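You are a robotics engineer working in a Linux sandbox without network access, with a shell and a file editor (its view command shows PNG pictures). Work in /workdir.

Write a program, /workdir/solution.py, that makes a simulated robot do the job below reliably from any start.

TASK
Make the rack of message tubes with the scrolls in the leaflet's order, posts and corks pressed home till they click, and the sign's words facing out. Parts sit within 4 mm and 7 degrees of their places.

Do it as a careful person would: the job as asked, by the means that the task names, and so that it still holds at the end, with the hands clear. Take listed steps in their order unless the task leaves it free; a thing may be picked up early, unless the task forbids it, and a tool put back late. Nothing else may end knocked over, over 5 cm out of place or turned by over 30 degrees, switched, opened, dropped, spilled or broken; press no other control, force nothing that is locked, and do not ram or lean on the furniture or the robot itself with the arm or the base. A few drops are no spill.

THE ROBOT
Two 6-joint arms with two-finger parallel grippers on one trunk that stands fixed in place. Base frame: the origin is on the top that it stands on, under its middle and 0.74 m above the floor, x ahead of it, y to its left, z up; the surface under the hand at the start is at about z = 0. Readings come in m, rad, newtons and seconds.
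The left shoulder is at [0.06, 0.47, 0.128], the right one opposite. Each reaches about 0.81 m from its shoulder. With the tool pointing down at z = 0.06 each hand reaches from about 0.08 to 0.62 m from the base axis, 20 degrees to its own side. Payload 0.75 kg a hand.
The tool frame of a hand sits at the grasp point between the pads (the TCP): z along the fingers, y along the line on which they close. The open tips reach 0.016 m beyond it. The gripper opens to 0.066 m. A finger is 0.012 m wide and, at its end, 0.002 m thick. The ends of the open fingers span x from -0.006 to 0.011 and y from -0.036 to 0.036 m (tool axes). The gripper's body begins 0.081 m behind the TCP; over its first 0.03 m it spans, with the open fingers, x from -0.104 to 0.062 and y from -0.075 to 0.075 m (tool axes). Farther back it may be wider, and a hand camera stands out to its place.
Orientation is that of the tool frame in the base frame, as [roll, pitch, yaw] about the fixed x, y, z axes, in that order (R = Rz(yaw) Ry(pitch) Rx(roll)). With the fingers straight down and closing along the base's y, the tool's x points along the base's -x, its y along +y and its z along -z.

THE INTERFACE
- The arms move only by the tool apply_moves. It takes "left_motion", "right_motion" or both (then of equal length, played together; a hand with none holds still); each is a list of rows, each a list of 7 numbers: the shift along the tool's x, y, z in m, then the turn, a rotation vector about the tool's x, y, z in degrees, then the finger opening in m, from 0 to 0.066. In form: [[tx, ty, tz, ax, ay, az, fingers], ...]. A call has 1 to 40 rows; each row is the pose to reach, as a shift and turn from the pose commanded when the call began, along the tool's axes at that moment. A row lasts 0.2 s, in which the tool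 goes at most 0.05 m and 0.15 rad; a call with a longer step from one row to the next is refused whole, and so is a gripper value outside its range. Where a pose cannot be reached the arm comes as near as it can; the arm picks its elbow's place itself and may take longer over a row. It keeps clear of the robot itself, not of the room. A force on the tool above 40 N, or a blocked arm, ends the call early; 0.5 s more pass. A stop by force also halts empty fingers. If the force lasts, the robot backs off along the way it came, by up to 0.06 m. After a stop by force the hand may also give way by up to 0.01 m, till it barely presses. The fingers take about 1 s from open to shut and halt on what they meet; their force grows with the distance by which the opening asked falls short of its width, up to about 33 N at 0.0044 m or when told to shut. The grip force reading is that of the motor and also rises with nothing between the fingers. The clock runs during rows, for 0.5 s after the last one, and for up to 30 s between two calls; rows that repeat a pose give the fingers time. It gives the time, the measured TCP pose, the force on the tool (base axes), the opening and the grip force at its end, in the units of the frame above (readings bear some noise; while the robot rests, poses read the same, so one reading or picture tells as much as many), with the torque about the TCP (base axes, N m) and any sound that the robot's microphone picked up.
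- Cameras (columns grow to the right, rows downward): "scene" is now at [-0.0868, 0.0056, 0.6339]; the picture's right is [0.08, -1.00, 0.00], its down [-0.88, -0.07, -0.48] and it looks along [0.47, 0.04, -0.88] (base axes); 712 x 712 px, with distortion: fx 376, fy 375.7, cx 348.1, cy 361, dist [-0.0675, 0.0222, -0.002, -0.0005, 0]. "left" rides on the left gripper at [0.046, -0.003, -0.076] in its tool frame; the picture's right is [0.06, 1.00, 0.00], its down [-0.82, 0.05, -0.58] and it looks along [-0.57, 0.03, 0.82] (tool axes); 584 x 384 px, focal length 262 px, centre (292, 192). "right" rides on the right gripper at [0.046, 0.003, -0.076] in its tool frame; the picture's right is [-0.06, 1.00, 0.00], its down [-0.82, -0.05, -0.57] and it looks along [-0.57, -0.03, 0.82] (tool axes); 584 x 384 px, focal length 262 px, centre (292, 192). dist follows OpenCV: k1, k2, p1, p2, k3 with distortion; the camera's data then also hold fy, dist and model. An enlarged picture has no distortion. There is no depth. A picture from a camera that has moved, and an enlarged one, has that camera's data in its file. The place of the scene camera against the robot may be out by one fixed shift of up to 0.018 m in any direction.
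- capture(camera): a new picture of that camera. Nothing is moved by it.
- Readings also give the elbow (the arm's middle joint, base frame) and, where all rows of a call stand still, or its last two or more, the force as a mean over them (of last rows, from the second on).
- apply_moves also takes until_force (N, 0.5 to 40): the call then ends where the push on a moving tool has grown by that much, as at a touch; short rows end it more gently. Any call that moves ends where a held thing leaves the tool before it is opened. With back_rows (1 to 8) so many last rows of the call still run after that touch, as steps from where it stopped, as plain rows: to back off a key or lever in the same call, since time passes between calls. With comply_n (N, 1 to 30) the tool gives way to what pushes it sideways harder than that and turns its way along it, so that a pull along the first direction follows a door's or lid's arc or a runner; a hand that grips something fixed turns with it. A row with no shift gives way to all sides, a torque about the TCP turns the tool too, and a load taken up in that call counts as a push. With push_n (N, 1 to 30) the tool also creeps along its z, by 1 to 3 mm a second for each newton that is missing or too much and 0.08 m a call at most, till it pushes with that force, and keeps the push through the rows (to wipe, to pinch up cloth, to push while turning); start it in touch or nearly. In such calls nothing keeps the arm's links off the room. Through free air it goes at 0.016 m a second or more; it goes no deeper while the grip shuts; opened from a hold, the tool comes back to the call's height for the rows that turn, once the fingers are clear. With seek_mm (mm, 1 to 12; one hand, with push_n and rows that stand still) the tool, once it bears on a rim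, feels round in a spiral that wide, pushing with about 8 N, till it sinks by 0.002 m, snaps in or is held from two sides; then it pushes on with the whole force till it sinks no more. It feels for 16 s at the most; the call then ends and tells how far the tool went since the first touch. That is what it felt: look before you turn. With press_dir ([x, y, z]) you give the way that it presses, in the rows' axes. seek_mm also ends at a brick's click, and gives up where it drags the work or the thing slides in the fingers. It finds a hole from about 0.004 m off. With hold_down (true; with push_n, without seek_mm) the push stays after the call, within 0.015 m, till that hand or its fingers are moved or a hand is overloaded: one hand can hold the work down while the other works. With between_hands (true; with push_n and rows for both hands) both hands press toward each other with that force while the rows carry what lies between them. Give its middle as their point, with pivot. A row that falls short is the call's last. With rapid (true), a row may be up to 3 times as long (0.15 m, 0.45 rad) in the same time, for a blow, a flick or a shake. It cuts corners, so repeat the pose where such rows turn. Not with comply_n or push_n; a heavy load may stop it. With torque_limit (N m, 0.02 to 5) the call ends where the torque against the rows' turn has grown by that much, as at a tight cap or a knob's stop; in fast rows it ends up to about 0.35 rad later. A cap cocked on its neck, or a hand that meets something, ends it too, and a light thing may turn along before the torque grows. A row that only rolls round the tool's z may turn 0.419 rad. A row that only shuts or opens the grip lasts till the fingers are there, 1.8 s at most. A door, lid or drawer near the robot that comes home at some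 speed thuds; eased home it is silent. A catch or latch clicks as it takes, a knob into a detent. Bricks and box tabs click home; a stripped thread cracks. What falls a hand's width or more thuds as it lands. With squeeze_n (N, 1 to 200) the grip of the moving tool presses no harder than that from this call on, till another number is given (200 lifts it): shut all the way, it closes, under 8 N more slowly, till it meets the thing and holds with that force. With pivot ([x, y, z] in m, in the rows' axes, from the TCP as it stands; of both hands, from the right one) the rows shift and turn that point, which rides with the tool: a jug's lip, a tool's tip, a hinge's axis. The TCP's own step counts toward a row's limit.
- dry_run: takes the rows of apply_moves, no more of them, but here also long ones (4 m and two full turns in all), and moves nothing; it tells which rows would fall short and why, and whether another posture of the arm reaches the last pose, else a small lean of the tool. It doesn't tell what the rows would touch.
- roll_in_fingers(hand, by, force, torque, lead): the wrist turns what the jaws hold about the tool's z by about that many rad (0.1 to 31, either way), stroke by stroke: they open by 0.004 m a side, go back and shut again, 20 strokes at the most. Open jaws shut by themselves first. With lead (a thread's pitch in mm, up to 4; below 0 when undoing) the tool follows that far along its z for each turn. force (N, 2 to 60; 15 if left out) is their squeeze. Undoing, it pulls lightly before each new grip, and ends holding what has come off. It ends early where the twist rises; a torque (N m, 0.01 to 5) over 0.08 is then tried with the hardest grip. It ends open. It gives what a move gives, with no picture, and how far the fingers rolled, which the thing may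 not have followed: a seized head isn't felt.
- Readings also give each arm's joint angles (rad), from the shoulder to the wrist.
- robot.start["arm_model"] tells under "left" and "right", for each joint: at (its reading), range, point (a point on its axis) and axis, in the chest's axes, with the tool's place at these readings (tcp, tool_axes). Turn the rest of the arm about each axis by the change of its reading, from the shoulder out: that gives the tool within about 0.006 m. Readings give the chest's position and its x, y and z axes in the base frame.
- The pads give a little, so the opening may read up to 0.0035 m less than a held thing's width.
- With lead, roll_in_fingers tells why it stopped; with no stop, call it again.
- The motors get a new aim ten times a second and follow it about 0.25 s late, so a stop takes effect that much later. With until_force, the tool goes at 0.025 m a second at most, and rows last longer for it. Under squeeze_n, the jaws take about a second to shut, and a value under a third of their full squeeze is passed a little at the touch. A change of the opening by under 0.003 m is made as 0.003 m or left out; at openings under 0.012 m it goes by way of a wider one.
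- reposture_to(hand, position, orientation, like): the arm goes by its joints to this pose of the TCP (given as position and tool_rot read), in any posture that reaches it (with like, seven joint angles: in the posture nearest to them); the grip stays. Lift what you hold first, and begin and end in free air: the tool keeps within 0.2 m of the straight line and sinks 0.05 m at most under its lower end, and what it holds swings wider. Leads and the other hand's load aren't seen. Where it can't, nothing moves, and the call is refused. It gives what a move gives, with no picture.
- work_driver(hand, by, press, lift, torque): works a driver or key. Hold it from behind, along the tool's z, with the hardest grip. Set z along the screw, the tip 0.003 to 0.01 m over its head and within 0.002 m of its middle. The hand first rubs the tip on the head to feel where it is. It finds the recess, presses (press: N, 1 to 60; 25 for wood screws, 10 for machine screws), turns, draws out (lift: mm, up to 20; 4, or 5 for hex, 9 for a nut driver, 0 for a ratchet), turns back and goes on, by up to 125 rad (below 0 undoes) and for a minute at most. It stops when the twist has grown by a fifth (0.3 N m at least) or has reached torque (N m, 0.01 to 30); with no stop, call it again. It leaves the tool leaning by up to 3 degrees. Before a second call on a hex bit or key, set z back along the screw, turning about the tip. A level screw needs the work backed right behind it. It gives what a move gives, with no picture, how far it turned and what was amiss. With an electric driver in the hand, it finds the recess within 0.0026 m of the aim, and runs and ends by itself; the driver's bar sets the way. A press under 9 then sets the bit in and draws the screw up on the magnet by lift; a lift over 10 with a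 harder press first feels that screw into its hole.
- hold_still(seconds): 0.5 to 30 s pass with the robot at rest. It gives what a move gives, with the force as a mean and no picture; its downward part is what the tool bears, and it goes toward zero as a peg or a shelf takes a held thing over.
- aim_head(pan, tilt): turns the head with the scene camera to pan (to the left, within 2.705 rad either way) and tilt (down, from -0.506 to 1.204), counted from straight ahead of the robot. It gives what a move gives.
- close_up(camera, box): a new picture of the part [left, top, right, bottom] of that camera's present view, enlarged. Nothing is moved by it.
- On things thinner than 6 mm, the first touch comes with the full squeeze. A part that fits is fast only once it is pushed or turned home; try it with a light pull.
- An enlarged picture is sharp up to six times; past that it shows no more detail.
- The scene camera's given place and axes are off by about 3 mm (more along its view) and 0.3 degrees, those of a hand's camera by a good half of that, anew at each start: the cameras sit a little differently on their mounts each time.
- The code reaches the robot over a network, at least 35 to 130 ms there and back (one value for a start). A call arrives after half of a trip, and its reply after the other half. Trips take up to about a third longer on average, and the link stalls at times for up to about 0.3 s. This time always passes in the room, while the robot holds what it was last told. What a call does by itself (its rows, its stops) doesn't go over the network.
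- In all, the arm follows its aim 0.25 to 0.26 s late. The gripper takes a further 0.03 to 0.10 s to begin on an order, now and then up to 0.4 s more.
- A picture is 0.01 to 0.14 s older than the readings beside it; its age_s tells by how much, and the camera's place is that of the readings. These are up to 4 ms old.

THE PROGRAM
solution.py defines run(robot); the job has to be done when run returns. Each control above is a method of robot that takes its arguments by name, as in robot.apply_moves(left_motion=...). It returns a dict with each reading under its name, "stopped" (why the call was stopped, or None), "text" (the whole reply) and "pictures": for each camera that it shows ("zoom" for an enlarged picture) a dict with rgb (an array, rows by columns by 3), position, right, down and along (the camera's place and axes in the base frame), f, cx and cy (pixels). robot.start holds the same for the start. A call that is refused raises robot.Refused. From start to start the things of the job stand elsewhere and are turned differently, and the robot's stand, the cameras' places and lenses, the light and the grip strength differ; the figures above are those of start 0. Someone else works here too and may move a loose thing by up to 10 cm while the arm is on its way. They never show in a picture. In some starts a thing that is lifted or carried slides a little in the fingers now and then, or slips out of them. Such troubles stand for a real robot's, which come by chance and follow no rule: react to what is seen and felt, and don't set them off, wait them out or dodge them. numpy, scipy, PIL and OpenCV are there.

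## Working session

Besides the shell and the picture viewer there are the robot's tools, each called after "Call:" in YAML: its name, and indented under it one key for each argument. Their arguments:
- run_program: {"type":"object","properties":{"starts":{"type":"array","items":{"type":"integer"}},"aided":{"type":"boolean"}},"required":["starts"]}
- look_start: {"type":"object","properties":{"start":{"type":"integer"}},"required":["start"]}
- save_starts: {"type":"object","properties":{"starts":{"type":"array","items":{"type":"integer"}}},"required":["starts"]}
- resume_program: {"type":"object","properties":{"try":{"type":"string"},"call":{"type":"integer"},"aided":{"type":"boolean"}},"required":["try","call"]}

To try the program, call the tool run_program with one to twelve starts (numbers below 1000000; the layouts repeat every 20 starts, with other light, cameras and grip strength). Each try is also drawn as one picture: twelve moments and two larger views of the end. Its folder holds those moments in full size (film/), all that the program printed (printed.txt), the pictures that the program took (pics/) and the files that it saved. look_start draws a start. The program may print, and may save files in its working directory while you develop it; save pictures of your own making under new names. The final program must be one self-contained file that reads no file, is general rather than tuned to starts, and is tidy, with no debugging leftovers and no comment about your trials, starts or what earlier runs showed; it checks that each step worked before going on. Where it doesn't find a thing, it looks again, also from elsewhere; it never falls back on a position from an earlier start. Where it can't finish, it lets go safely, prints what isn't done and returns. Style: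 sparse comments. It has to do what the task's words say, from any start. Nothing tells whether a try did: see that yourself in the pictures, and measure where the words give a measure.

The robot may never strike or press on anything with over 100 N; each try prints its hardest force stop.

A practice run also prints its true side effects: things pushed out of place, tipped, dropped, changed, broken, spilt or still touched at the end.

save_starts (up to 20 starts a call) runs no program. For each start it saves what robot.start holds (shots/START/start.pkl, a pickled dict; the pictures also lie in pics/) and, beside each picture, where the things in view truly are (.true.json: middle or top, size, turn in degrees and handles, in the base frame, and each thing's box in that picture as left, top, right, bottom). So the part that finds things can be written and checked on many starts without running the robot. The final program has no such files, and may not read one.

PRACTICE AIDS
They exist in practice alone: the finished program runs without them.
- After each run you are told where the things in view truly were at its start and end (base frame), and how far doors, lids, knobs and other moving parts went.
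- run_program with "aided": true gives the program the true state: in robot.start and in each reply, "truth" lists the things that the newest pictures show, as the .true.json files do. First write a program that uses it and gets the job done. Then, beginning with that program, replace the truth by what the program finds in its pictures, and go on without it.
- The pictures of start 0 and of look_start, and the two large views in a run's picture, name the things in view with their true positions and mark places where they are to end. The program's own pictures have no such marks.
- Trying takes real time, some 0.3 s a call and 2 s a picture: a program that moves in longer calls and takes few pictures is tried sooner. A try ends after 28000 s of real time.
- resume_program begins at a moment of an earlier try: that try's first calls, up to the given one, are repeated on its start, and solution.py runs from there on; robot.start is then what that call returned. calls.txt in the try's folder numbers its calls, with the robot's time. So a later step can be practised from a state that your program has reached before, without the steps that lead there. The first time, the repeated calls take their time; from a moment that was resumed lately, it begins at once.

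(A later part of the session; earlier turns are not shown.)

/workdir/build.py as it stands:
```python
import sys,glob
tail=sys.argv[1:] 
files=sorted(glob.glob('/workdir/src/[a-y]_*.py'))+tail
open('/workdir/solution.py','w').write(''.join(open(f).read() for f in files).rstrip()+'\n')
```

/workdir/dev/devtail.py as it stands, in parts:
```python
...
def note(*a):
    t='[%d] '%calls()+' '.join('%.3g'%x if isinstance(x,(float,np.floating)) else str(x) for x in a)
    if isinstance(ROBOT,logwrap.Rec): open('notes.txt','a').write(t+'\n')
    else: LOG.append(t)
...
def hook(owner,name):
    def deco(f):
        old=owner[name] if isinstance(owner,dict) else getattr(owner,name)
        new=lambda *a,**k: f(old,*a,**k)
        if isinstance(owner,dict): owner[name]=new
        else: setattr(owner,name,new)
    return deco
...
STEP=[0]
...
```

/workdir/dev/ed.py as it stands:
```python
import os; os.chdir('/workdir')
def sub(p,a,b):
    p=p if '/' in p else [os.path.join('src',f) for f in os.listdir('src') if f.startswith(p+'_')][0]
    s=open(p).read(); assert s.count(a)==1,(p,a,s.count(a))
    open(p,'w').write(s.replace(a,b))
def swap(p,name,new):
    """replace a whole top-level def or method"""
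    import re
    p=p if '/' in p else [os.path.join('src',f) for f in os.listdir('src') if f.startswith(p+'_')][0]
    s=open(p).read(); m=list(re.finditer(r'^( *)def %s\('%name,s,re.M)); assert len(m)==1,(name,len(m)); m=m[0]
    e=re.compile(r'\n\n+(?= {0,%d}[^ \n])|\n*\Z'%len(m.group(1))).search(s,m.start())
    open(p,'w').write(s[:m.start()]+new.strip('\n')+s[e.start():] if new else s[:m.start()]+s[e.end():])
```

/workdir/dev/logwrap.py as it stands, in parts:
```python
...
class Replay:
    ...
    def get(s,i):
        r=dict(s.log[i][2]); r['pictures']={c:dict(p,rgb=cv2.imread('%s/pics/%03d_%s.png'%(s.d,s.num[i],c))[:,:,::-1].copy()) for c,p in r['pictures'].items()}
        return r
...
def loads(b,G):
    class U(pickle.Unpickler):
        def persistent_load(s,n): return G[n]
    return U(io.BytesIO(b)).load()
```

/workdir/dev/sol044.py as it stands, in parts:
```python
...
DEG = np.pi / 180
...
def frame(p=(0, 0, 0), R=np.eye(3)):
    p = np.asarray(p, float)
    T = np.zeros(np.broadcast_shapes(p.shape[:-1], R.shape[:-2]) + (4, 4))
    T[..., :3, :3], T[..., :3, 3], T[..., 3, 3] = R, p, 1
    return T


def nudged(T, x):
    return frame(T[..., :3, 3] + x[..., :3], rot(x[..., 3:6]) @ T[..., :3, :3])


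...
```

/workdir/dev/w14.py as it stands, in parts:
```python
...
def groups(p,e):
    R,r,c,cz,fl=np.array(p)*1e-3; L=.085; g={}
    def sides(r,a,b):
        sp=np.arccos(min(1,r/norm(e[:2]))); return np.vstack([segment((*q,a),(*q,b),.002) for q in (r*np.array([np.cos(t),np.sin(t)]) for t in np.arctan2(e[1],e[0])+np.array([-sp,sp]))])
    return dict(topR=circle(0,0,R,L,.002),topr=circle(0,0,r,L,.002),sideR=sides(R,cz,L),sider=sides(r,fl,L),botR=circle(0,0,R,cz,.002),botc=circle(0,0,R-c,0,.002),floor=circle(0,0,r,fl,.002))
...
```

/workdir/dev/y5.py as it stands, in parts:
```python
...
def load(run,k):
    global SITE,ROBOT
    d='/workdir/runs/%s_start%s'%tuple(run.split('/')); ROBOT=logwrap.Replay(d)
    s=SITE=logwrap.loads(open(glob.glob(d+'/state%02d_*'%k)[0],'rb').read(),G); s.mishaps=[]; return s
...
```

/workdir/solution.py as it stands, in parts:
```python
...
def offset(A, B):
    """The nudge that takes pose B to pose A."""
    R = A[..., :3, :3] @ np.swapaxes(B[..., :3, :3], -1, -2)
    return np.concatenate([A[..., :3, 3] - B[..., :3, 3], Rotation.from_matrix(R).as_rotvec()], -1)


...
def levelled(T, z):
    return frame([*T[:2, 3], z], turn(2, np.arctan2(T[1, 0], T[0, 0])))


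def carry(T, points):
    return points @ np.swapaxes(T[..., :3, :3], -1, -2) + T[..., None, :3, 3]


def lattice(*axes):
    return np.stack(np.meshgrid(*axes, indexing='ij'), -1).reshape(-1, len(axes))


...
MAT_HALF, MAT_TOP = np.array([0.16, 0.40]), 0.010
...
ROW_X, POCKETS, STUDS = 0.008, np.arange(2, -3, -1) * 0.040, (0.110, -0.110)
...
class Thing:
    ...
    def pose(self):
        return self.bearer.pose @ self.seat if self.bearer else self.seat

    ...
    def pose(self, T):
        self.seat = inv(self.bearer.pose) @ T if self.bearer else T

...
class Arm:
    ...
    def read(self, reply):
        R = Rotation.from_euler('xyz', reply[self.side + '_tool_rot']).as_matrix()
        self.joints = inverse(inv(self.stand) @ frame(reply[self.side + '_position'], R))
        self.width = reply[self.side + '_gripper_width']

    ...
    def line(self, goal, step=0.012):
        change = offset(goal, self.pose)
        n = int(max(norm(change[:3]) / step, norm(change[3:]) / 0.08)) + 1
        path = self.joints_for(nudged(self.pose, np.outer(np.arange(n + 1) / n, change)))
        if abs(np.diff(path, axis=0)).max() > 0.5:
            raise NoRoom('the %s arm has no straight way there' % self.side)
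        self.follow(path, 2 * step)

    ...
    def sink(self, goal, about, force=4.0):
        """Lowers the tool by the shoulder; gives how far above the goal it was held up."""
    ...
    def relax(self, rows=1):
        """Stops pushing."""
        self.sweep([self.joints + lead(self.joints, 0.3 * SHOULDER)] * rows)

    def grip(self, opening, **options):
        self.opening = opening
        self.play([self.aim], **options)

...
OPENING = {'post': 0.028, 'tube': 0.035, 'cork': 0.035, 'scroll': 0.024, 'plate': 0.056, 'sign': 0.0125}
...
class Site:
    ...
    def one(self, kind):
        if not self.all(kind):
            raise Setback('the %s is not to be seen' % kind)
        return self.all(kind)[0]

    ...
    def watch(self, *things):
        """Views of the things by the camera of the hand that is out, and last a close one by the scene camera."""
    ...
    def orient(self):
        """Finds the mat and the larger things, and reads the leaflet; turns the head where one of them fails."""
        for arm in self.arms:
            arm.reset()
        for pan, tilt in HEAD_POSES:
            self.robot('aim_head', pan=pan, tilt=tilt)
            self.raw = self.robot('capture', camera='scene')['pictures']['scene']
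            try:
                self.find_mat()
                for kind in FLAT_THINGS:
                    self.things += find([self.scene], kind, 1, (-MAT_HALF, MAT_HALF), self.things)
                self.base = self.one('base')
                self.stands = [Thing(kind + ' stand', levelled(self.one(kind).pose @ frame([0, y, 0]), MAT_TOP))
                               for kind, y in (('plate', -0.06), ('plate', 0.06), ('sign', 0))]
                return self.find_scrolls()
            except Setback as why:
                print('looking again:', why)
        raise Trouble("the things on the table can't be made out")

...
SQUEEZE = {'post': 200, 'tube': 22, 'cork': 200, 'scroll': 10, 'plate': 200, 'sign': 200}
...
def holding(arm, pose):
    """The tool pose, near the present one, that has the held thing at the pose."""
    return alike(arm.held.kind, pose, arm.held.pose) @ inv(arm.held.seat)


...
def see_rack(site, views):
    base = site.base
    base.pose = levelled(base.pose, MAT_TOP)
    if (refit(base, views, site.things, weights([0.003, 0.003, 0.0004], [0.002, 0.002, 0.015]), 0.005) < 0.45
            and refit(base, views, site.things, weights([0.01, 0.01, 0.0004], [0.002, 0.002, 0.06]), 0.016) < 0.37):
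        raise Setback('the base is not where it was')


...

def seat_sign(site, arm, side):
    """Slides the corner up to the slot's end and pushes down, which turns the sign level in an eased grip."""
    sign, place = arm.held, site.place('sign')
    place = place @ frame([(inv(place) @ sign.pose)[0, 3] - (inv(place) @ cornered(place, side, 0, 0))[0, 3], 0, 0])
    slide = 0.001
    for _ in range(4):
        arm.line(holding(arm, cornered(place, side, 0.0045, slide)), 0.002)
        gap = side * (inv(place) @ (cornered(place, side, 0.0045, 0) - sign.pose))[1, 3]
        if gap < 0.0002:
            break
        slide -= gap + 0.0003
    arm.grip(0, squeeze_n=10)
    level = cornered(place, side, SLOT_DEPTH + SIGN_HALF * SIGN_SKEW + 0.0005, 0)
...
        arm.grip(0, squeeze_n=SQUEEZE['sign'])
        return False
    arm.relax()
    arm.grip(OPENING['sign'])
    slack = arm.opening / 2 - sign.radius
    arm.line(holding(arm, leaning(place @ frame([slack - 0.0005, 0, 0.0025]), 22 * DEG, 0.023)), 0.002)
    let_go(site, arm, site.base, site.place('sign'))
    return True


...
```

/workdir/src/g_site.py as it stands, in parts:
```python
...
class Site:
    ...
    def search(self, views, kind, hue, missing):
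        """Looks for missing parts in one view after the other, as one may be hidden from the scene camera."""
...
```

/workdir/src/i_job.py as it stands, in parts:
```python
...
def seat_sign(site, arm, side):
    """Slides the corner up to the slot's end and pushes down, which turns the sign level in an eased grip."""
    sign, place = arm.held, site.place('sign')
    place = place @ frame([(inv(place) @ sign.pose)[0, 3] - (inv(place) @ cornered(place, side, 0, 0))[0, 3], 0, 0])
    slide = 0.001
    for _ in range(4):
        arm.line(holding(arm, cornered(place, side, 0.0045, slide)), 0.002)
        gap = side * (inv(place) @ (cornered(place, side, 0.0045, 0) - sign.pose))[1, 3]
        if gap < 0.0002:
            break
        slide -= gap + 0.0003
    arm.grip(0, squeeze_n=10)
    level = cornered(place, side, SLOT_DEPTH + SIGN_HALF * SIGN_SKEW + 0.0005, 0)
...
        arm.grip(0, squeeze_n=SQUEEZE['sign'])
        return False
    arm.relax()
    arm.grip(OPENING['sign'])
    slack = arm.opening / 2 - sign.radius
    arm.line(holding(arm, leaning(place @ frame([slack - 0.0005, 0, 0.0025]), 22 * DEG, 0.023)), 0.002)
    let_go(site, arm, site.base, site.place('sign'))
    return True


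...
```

```bash
cd /workdir; cat dev/pushtail.py; ls -la dev/pushtail.py; ls -d runs/* | awk -F_ '{print $1}' | uniq -c | tr '\n' ' '; ls runs/049_start97 | grep -v '^o0\|^state'; cat start0/pics/000_scene.true.json 2>/dev/null | head -c 600; ls start0/pics shots | head -40
```

```text
def install(site,kind,y,hue=None):
    arm=site.arms[1]; arm.opening=0.002
    sign=Thing('sign',site.place('sign')); hold=holds_for('sign')[6]
    pose=leaning(site.base.pose@frame([-0.05,0,-0.022]),20*DEG)
    tool=frame(site.base.at(x=-0.055,z=0.022),leaning(frame(),15*DEG)[:3,:3]@pointing(np.pi/2))
    come_over(site,arm,tool); arm.line(tool); arm.line(frame([0.052,0,0])@tool); arm.line(tool); rise(site,arm)
-rw-r--r-- 1 agent agent 418 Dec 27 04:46 dev/pushtail.py
      1 runs/002       1 runs/003       1 runs/004      10 runs/005       2 runs/006       1 runs/007       3 runs/008       2 runs/009       3 runs/010       1 runs/011       2 runs/012       2 runs/013       1 runs/014       3 runs/015       1 runs/016       1 runs/017       1 runs/018       8 runs/019       2 runs/020       4 runs/021       6 runs/022       7 runs/023       8 runs/024       1 runs/025       1 runs/026      12 runs/027       1 runs/028       1 runs/029       1 runs/030       1 runs/031       1 runs/032       1 runs/033       1 runs/034       8 runs/035       1 runs/036       8 runs/037       8 runs/038       1 runs/039       1 runs/040       1 runs/041       1 runs/042       8 runs/043       6 runs/044       1 runs/045       1 runs/046       1 runs/047       1 runs/048       8 runs/049 calls.txt
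film
film.png
log.pkl
notes.txt
pics
printed.txt
solution.py
shots:
0
1
10
11
12
13
14
15
16
17
18
19
2
3
4
5
6
7
8
9

start0/pics:
000_left.json
000_left.png
000_right.json
000_right.png
000_scene.json
000_scene.png
```

View /workdir/start0/pics/000_scene.png

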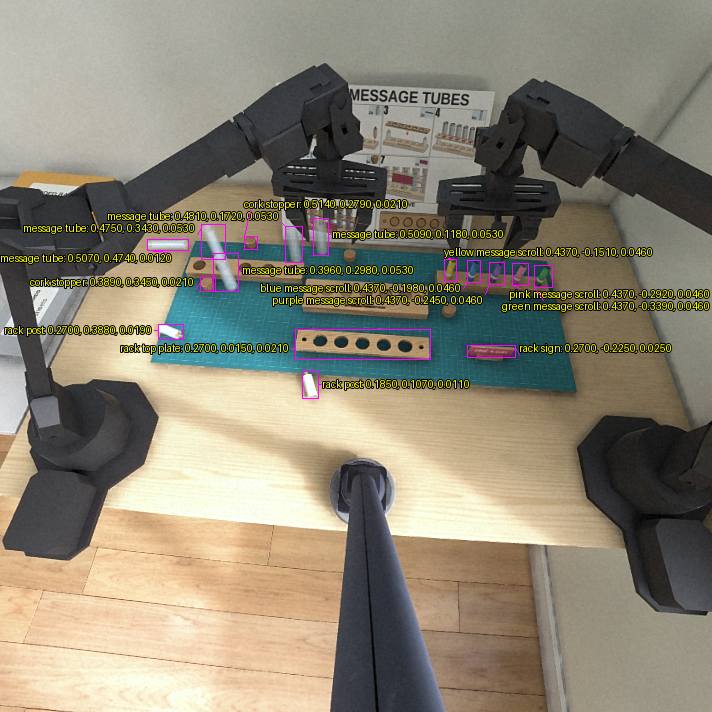

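```bash
cd /workdir; python3 - <<'E'
exec(open('/workdir/dev/ed.py').read())
sub('i',"""    if arm.sink(holding(arm, level), sign.seat[:3, 3], 8.0) > 0.0021:
        arm.grip(0, squeeze_n=SQUEEZE['sign'])
        return False
    arm.relax()
    arm.grip(OPENING['sign'])
""","""    short = arm.sink(holding(arm, level), sign.seat[:3, 3], 8.0)
    arm.grip(0, squeeze_n=SQUEEZE['sign'])
    if short > 0.0021:
        return False
    arm.relax()
    place = draw_back(site, arm) @ place
    arm.grip(OPENING['sign'])
""")
sub('i',"""def seat_sign(site, arm, side):""","""def draw_back(site, arm):
    \"\"\"Draws the rack by its sign to where the base lay before the work nudged it; gives the way that the hand went.\"\"\"
    goal = start = arm.pose
    for _ in range(5):
        see_rack(site, site.watch(site.base))
        if not 0.0009 < norm(carry(site.home - site.base.pose, lattice([0], STUDS, [0])), axis=1).max() < 0.015:
            break
        goal = site.home @ inv(site.base.pose) @ goal
        arm.line(goal)
    return levelled(arm.pose @ inv(start), 0)


def seat_sign(site, arm, side):""")
sub('g',"""                self.base = self.one('base')
""","""                self.base = self.one('base')
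                self.home = levelled(self.base.pose, MAT_TOP)
""")
E
cat > dev/drawtail.py <<'E'


@hook(G,'draw_back')
def _(old,site,arm):
    ON[0]=1; r=old(site,arm); ON[0]=0; return r
ON=[0]
@hook(G,'see_rack')
def _(old,site,views):
    old(site,views)
    if not hasattr(site,'home'): site.home=logwrap.loads(open(glob.glob(os.path.dirname(HOME[0])+'/state01*')[0],'rb').read(),G).base.pose
    a=[x for x in site.arms if not x.parked]
    if STEP[0]>20: note('ASTRAY'+'*'*ON[0],offset(site.base.pose,site.home)[[0,1,5]]*1e3,a and a[0].pose[:3,3]*1e3,a and '%.0f'%a[0].push,[(t['centre'],t['foot_top_z'],t['tilt']) for t in ROBOT.log[-1][2].get('truth',[]) if 'sign' in t['name']])
import glob
HOME=[]
@hook(G,'wrap')
def _(old,robot):
    if os.path.exists('/workdir/dev/resume.txt') and robot.start['t']>1:
        HOME[:]=[l for l in open('/workdir/dev/resume.txt').read().split() if abs(pickle.load(open(os.path.dirname(l)+'/log.pkl','rb'))[int(l[:-4].split('_')[-1])][2]['t']-robot.start['t'])<.2]
    return old(robot)
E
ls /workdir/runs/049_start{91,94,95,97}/state20* > dev/resume.txt; cat dev/resume.txt; python3 build.py dev/devtail.py dev/drawtail.py; grep -n "def levelled" -A2 solution.py
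```

```text
/workdir/runs/049_start91/state20_641.pkl
/workdir/runs/049_start94/state20_609.pkl
/workdir/runs/049_start95/state20_729.pkl
/workdir/runs/049_start97/state20_629.pkl
72:def levelled(T, z):
73-    return frame([*T[:2, 3], z], turn(2, np.arctan2(T[1, 0], T[0, 0])))
74-
```

Call:
resume_program:
  try: "049_start97"
  call: 629
  aided: true

```text
start 97: the program ran to its end; ended at 934 s after 56 calls; force stops 0; side effects: none; picture: runs/050_start97/film.png
truly, at the start (base frame, m): rack top plate middle [0.27, 0.015, 0.021], turned -90.0 degrees; message tube middle [0.527, 0.468, 0.012], turned 176.0 degrees; pink message scroll middle [0.437, -0.292, 0.046], turned -90.0 degrees; message tube middle [0.434, 0.468, 0.012], turned 0.0 degrees; yellow message scroll middle [0.437, -0.151, 0.046], turned -90.0 degrees; message tube middle [0.344, 0.413, 0.053], turned -117.0 degrees; green message scroll middle [0.437, -0.339, 0.046], turned -90.0 degrees; message tube middle [0.399, 0.225, 0.053], turned -113.0 degrees; blue message scroll middle [0.437, -0.198, 0.046], turned -90.0 degrees; message tube middle [0.487, 0.146, 0.053], turned -147.0 degrees; purple message scroll middle [0.437, -0.245, 0.046], turned -90.0 degrees; rack sign middle [0.27, -0.225, 0.025], turned -90.0 degrees; rack post middle [0.187, 0.097, 0.013], turned 118.0 degrees; rack post middle [0.212, 0.297, 0.019], turned 161.0 degrees; cork stopper middle [0.385, 0.303, 0.021], turned 20.0 degrees; cork stopper middle [0.52, 0.294, 0.021], turned 70.0 degrees
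truly, at the end (base frame, m): rack top plate middle [0.389, 0.015, 0.069], turned -90.0 degrees; message tube middle [0.388, 0.056, 0.063], turned -66.0 degrees; pink message scroll middle [0.39, 0.095, 0.057], turned -54.0 degrees; message tube middle [0.389, 0.095, 0.063], turned -173.0 degrees; yellow message scroll middle [0.391, 0.057, 0.057], turned -71.0 degrees; message tube middle [0.389, 0.016, 0.063], turned -169.0 degrees; green message scroll middle [0.39, 0.017, 0.057], turned -54.0 degrees; message tube middle [0.389, -0.025, 0.063], turned -133.0 degrees; blue message scroll middle [0.391, -0.025, 0.057], turned -57.0 degrees; message tube middle [0.389, -0.065, 0.063], turned -168.0 degrees; purple message scroll middle [0.389, -0.065, 0.057], turned -80.0 degrees; rack sign middle [0.354, 0.016, 0.035], turned -90.0 degrees; rack post middle [0.388, -0.094, 0.051], turned -162.0 degrees; rack post middle [0.389, 0.126, 0.051], turned 5.0 degrees; cork stopper middle [0.388, 0.056, 0.107], turned -19.0 degrees; cork stopper middle [0.389, 0.095, 0.107], turned 30.0 degrees
```

Call:
resume_program:
  try: "049_start91"
  call: 641
  aided: true

```text
start 91: the program ran to its end; ended at 934 s after 59 calls; force stops 0; side effects: none; picture: runs/051_start91/film.png
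truly, at the start (base frame, m): rack top plate middle [0.27, -0.035, 0.021], turned -90.0 degrees; message tube middle [0.523, 0.303, 0.053], turned -154.0 degrees; pink message scroll middle [0.437, -0.342, 0.046], turned -90.0 degrees; message tube middle [0.369, 0.281, 0.053], turned 28.0 degrees; yellow message scroll middle [0.437, -0.201, 0.046], turned -90.0 degrees; message tube middle [0.517, 0.244, 0.053], turned -106.0 degrees; green message scroll middle [0.437, -0.389, 0.046], turned -90.0 degrees; message tube middle [0.493, -0.043, 0.053], turned -8.0 degrees; blue message scroll middle [0.437, -0.248, 0.046], turned -90.0 degrees; message tube middle [0.333, 0.154, 0.053], turned -38.0 degrees; purple message scroll middle [0.437, -0.295, 0.046], turned -90.0 degrees; rack sign middle [0.27, -0.275, 0.025], turned -90.0 degrees; rack post middle [0.216, -0.149, 0.019], turned 97.0 degrees; rack post middle [0.279, 0.13, 0.019], turned 19.0 degrees; cork stopper middle [0.454, 0.379, 0.011], turned -13.0 degrees; cork stopper middle [0.384, 0.218, 0.021], turned 81.0 degrees
truly, at the end (base frame, m): rack top plate middle [0.39, -0.034, 0.069], turned -91.0 degrees; message tube middle [0.391, 0.045, 0.063], turned 166.0 degrees; pink message scroll middle [0.392, 0.047, 0.057], turned -35.0 degrees; message tube middle [0.39, 0.005, 0.063], turned 7.0 degrees; yellow message scroll middle [0.392, 0.005, 0.057], turned -70.0 degrees; message tube middle [0.39, -0.075, 0.063], turned -147.0 degrees; green message scroll middle [0.391, -0.034, 0.057], turned -50.0 degrees; message tube middle [0.39, -0.115, 0.063], turned -9.0 degrees; blue message scroll middle [0.389, -0.073, 0.057], turned -88.0 degrees; message tube middle [0.39, -0.035, 0.063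], turned -49.0 degrees; purple message scroll middle [0.39, -0.114, 0.057], turned -82.0 degrees; rack sign middle [0.356, -0.034, 0.035], turned -91.0 degrees; rack post middle [0.391, 0.076, 0.051], turned -103.0 degrees; rack post middle [0.389, -0.144, 0.051], turned 94.0 degrees; cork stopper middle [0.39, 0.005, 0.107], turned 17.0 degrees; cork stopper middle [0.391, 0.045, 0.107], turned 50.0 degrees
```

```bash
cd /workdir; for d in runs/05[01]*; do echo $d; grep -E 'ASTRAY|ENTERED|SETBACK|sink|INSPECT|LETGO|Trace' $d/notes.txt | sed 's/  */ /g' | cut -c1-170; done
```

```text
runs/050_start97
[6] sink 1 [-0.1 -0.2 0.1 -0.3 -1. 2.2] push 2.5 snap
[12] ASTRAY [ 1.6 -2.7 8.1] [-14.9 -6.5 84.7] 0 [([0.355, 0.013, 0.062], [0.043, 0.081], 10)]
[17] sink 2 [ 1. 0.1 -0.7 -0.5 -2.2 1.3] push 1.8 snap
[17] ENTERED 1
[27] sink 7 [ 0.6 -0.2 -0.5 -13.2 4.3 3.6] push 6.3 snap
[31] ASTRAY* [ 1.8 -2.6 7.7] [-14.7 -6.9 56.8] -9 [([0.355, 0.012, 0.035], [0.02, 0.05], 8)]
[34] ASTRAY* [ 1.9 -2.6 6.3] [-15. -6.1 58.4] -6 [([0.354, 0.013, 0.037], [0.021, 0.052], 9)]
[37] ASTRAY* [ 1.2 -0.9 -2.8] [-16. -4.1 57.2] 0 [([0.353, 0.015, 0.035], [0.02, 0.051], 9)]
[40] ASTRAY* [ 0.6 -0.1 -5.8] [-16.8 -3. 57. ] -11 [([0.353, 0.016, 0.035], [0.02, 0.051], 10)]
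[43] ASTRAY* [ 0.2 0.5 -6. ] [-17.1 -2.8 57. ] -20 [([0.353, 0.016, 0.035], [0.02, 0.051], 10)]
[46] LETGO sign [11.5 0.6 2.1]
[51] ASTRAY [-0.1 0.8 -3.6] [-13.7 -0.8 154.2] -20 [([0.354, 0.016, 0.035], [0.02, 0.05], 0)]
[51] INSPECT sign 1 0.474
runs/051_start91
[6] sink 1 [ 0.7 -0. 0. -4.3 3.4 -1.5] push -2.4 snap
[12] ASTRAY [-0. 1. 10.2] [-15.7 4.6 85.8] -1 [([0.352, -0.032, 0.062], [0.043, 0.08], 10)]
[15] sink 0 [ 0.4 -0.7 4.9 3.3 -5.7 -5.6] push 3.1 snap
[15] ENTERED 0
[19] ASTRAY [ 0.1 1. 12.1] [-15.1 6.3 86.6] -21 [([0.353, -0.03, 0.063], [0.044, 0.082], 10)]
[25] sink 3 [-0.1 0.3 0.9 -4.1 -4.6 -3.3] push 3.1 snap
[25] ENTERED 1
[34] sink 6 [ 1.4 -0.6 0.6 -0.1 -1. 6. ] push 4.1 snap
[38] ASTRAY* [ 0.8 -0.2 17.2] [-13.6 1.7 59.4] -9 [([0.354, -0.036, 0.036], [0.021, 0.051], 8)]
[41] ASTRAY* [ 1. -0.3 17.4] [-13.9 2.3 59.6] -22 [([0.353, -0.035, 0.036], [0.021, 0.052], 8)]
[44] ASTRAY* [ 1.3 0. 13.2] [-14. 2.9 59.2] -21 [([0.354, -0.035, 0.036], [0.021, 0.051], 9)]
[47] ASTRAY* [0.7 0. 1.2] [-14.9 3.1 59.4] -22 [([0.353, -0.034, 0.036], [0.021, 0.052], 9)]
[49] LETGO sign [12.2 4. 5.9]
[54] ASTRAY [ 2. 0.6 -9.5] [ -8.5 10. 155.3] -28 [([0.356, -0.034, 0.035], [0.02, 0.05], 0)]
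[54] INSPECT sign 1 0.722
```

```bash
cd /workdir; python3 - <<'E'
exec(open('/workdir/dev/ed.py').read())
sub('i',"""22 * DEG, 0.023)), 0.002)
""","""22 * DEG, 0.023)), 0.002)
    arm.line(arm.pose @ frame([0, 0, -0.02]), 0.005)
""")
E
python3 build.py dev/devtail.py dev/drawtail.py
```

```text
(no output)
```

Call:
resume_program:
  try: "049_start91"
  call: 641
  aided: true

```text
start 91: the program ran to its end; ended at 956 s after 81 calls; force stops 0; side effects: none; picture: runs/052_start91/film.png
truly, at the start (base frame, m): rack top plate middle [0.27, -0.035, 0.021], turned -90.0 degrees; message tube middle [0.523, 0.303, 0.053], turned -154.0 degrees; pink message scroll middle [0.437, -0.342, 0.046], turned -90.0 degrees; message tube middle [0.369, 0.281, 0.053], turned 28.0 degrees; yellow message scroll middle [0.437, -0.201, 0.046], turned -90.0 degrees; message tube middle [0.517, 0.244, 0.053], turned -106.0 degrees; green message scroll middle [0.437, -0.389, 0.046], turned -90.0 degrees; message tube middle [0.493, -0.043, 0.053], turned -8.0 degrees; blue message scroll middle [0.437, -0.248, 0.046], turned -90.0 degrees; message tube middle [0.333, 0.154, 0.053], turned -38.0 degrees; purple message scroll middle [0.437, -0.295, 0.046], turned -90.0 degrees; rack sign middle [0.27, -0.275, 0.025], turned -90.0 degrees; rack post middle [0.216, -0.149, 0.019], turned 97.0 degrees; rack post middle [0.279, 0.13, 0.019], turned 19.0 degrees; cork stopper middle [0.454, 0.379, 0.011], turned -13.0 degrees; cork stopper middle [0.384, 0.218, 0.021], turned 81.0 degrees
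truly, at the end (base frame, m): rack top plate middle [0.389, -0.035, 0.069], turned -90.0 degrees; message tube middle [0.389, 0.045, 0.063], turned 166.0 degrees; pink message scroll middle [0.391, 0.046, 0.057], turned -35.0 degrees; message tube middle [0.388, 0.004, 0.063], turned 7.0 degrees; yellow message scroll middle [0.39, 0.004, 0.057], turned -70.0 degrees; message tube middle [0.389, -0.076, 0.063], turned -147.0 degrees; green message scroll middle [0.389, -0.035, 0.057], turned -50.0 degrees; message tube middle [0.389, -0.116, 0.063], turned -9.0 degrees; blue message scroll middle [0.388, -0.074, 0.057], turned -88.0 degrees; message tube middle [0.388, -0.036, 0.063], turned -49.0 degrees; purple message scroll middle [0.389, -0.115, 0.057], turned -82.0 degrees; rack sign middle [0.355, -0.036, 0.035], turned -90.0 degrees; rack post middle [0.389, 0.075, 0.051], turned -102.0 degrees; rack post middle [0.388, -0.145, 0.051], turned 94.0 degrees; cork stopper middle [0.388, 0.004, 0.107], turned 17.0 degrees; cork stopper middle [0.389, 0.045, 0.107], turned 50.0 degrees
```

Call:
resume_program:
  try: "049_start95"
  call: 729
  aided: true

```text
start 95: the program ran to its end; ended at 1119 s after 53 calls; force stops 0; side effects: none; picture: runs/053_start95/film.png
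truly, at the start (base frame, m): rack top plate middle [0.27, -0.035, 0.021], turned -90.0 degrees; message tube middle [0.491, 0.279, 0.053], turned 70.0 degrees; pink message scroll middle [0.437, -0.342, 0.046], turned -90.0 degrees; message tube middle [0.333, 0.416, 0.012], turned 0.0 degrees; yellow message scroll middle [0.437, -0.201, 0.046], turned -90.0 degrees; message tube middle [0.505, 0.419, 0.012], turned 178.0 degrees; green message scroll middle [0.437, -0.389, 0.046], turned -90.0 degrees; message tube middle [0.506, 0.08, 0.053], turned 3.0 degrees; blue message scroll middle [0.437, -0.248, 0.046], turned -90.0 degrees; message tube middle [0.346, 0.153, 0.053], turned 57.0 degrees; purple message scroll middle [0.437, -0.295, 0.046], turned -90.0 degrees; rack sign middle [0.27, -0.275, 0.025], turned -90.0 degrees; rack post middle [0.185, 0.257, 0.013], turned -137.0 degrees; rack post middle [0.206, 0.191, 0.019], turned 131.0 degrees; cork stopper middle [0.318, 0.27, 0.021], turned 149.0 degrees; cork stopper middle [0.51, 0.202, 0.021], turned 34.0 degrees
truly, at the end (base frame, m): rack top plate middle [0.388, -0.035, 0.069], turned -91.0 degrees; message tube middle [0.387, -0.075, 0.063], turned 19.0 degrees; pink message scroll middle [0.387, 0.047, 0.057], turned -46.0 degrees; message tube middle [0.389, 0.005, 0.063], turned -164.0 degrees; yellow message scroll middle [0.387, 0.005, 0.057], turned -61.0 degrees; message tube middle [0.389, 0.045, 0.063], turned 83.0 degrees; green message scroll middle [0.387, -0.034, 0.057], turned -54.0 degrees; message tube middle [0.387, -0.115, 0.063], turned -16.0 degrees; blue message scroll middle [0.384, -0.075, 0.057], turned -101.0 degrees; message tube middle [0.389, -0.034, 0.063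], turned 48.0 degrees; purple message scroll middle [0.386, -0.115, 0.057], turned -74.0 degrees; rack sign middle [0.354, -0.034, 0.035], turned -91.0 degrees; rack post middle [0.387, -0.145, 0.051], turned 103.0 degrees; rack post middle [0.389, 0.075, 0.051], turned 74.0 degrees; cork stopper middle [0.389, 0.045, 0.107], turned 109.0 degrees; cork stopper middle [0.389, 0.005, 0.107], turned 3.0 degrees
```

```bash
cd /workdir; for d in runs/05[23]*; do echo $d; grep -E 'ASTRAY|ENTERED|SETBACK|INSPECT|LETGO|Trace' $d/notes.txt | sed 's/  */ /g' | cut -c1-170; done
```

```text
runs/052_start91
[12] ASTRAY [ 0.1 1. 10.3] [-15.9 4.2 85.2] -2 [([0.352, -0.031, 0.058], [0.04, 0.077], 10)]
[16] ENTERED 0
[20] ASTRAY [-0.1 1. 10.3] [-14.4 5.7 86.7] -23 [([0.354, -0.03, 0.061], [0.045, 0.076], 9)]
[25] ENTERED 0
[29] ASTRAY [-0.1 1.1 10.2] [-13.8 4. 85.1] -26 [([0.354, -0.034, 0.059], [0.044, 0.075], 8)]
[34] ENTERED 1
[55] ASTRAY* [ 0.1 -0.6 11.8] [-14. 0. 61.] -9 [([0.353, -0.036, 0.035], [0.02, 0.051], 7)]
[58] ASTRAY* [1.7 0. 4.5] [-12.8 2.1 63.7] -17 [([0.354, -0.034, 0.038], [0.023, 0.053], 7)]
[61] ASTRAY* [1.8 0.1 3.8] [-13.2 1.3 61.3] -22 [([0.354, -0.035, 0.035], [0.02, 0.05], 8)]
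[64] ASTRAY* [ 1.3 -0. 0.1] [-14.4 1.3 60.5] -23 [([0.354, -0.035, 0.035], [0.02, 0.05], 9)]
[67] ASTRAY* [ 0.4 -0.4 -6.2] [-15.4 0.8 60.5] -24 [([0.353, -0.036, 0.035], [0.02, 0.05], 10)]
[71] LETGO sign [ 5.8 3.1 18.5]
[76] ASTRAY [-0. -0.3 -8.1] [-15.3 9.9 155.7] -29 [([0.355, -0.036, 0.035], [0.02, 0.05], 0)]
[76] INSPECT sign 1 0.865
runs/053_start95
[12] ASTRAY [ 1.8 -1.9 11.9] [-17. 0.4 85. ] 1 [([0.351, -0.036, 0.062], [0.043, 0.08], 11)]
[16] ENTERED 1
[27] ASTRAY* [ 1.8 -2.5 13.1] [-13.6 -0.9 58.1] -9 [([0.354, -0.038, 0.035], [0.02, 0.051], 9)]
[30] ASTRAY* [ 1.7 -2.2 11.8] [-14. 0.6 59.6] -10 [([0.354, -0.037, 0.037], [0.021, 0.052], 9)]
[33] ASTRAY* [ 0.9 -0.9 -1.5] [-14.9 2.4 57.9] -1 [([0.353, -0.035, 0.035], [0.02, 0.051], 10)]
[36] ASTRAY* [-0. -0.3 -7.9] [-15.9 3.4 58.1] -16 [([0.352, -0.034, 0.035], [0.02, 0.051], 10)]
[39] ASTRAY* [-0.7 0.2 -9. ] [-16.8 4. 58.5] -21 [([0.352, -0.034, 0.036], [0.02, 0.051], 10)]
[43] LETGO sign [ 6.6 2. 17.6]
[48] ASTRAY [-0.7 0.2 -8.4] [-18.3 7.4 155.5] -23 [([0.354, -0.034, 0.035], [0.02, 0.05], 0)]
[48] INSPECT sign 1 0.605
```

```bash
cd /workdir; python3 - <<'E'
exec(open('/workdir/dev/ed.py').read())
sub('i',"""        if not 0.0009 < norm(carry(site.home - site.base.pose, lattice([0], STUDS, [0])), axis=1).max() < 0.015:
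            break
        goal = site.home @ inv(site.base.pose) @ goal
""","""        way = offset(site.home, site.base.pose) * [1, 1, 0, 0, 0, 0.5]
        if not 0.0009 < norm(way * [1, 1, 0, 0, 0, 0.2]) < 0.015:
            break
        goal = nudged(goal, way)
""")
import glob,re
n=0
for d in sorted(glob.glob('runs/0*')):
    if d[5:8] not in ('019','021','022','023','024','027','035','037','038','043','044','049'): continue
    try: L=open(d+'/notes.txt').read().split('\n')
    except: continue
    n+=1; step=None; out=[]; picks=0; pl=''
    for i,l in enumerate(L):
        m=re.search(r'STEP (\d+)',l)
        if m: step=int(m.group(1))
        m=re.search(r'PLAN (\w+) .* up (\S+) pitch (\S+)',l)
        if m: pl=m.groups()
        if re.search(r'grip 0 ',l): picks+=1; g=int(l[1:l.index(']')])
        if 'SETBACK' in l and 'left the tool' in l: out.append('s%s p%d %s +%d %s'%(step,picks,'/'.join(pl),int(l[1:l.index(']')])-g,re.search(r'row \d+',l).group(0)))
    if out: print(d[5:],' | '.join(out))
print(n)
E
```

```text
027_start49 s10 p14 scroll/0.3/42 +1 row 4
035_start76 s4 p6 plate/1.0/12 +1 row 7 | s9 p12 tube/-0.0/-90 +1 row 9
037_start65 s4 p5 plate/1.0/22 +1 row 11
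043_start83 s8 p10 tube/-0.0/120 +1 row 7
043_start90 s20 p22 sign/1.0/0 +1 row 12
044_start65 s3 p5 tube/0.1/90 +1 row 9
044_start83 s8 p11 tube/0.0/42 +1 row 7
044_start88 s9 p11 tube/0.0/-55 +1 row 10
049_start95 s9 p9 tube/0.0/-55 +1 row 12
049_start98 s4 p5 plate/1.0/12 +1 row 10
91
```

```bash
cd /workdir; mv dev/resume.txt dev/resume.old; python3 build.py dev/devtail.py; python3 -c "import ast;ast.parse(open('solution.py').read())"
```

```text
(no output)
```

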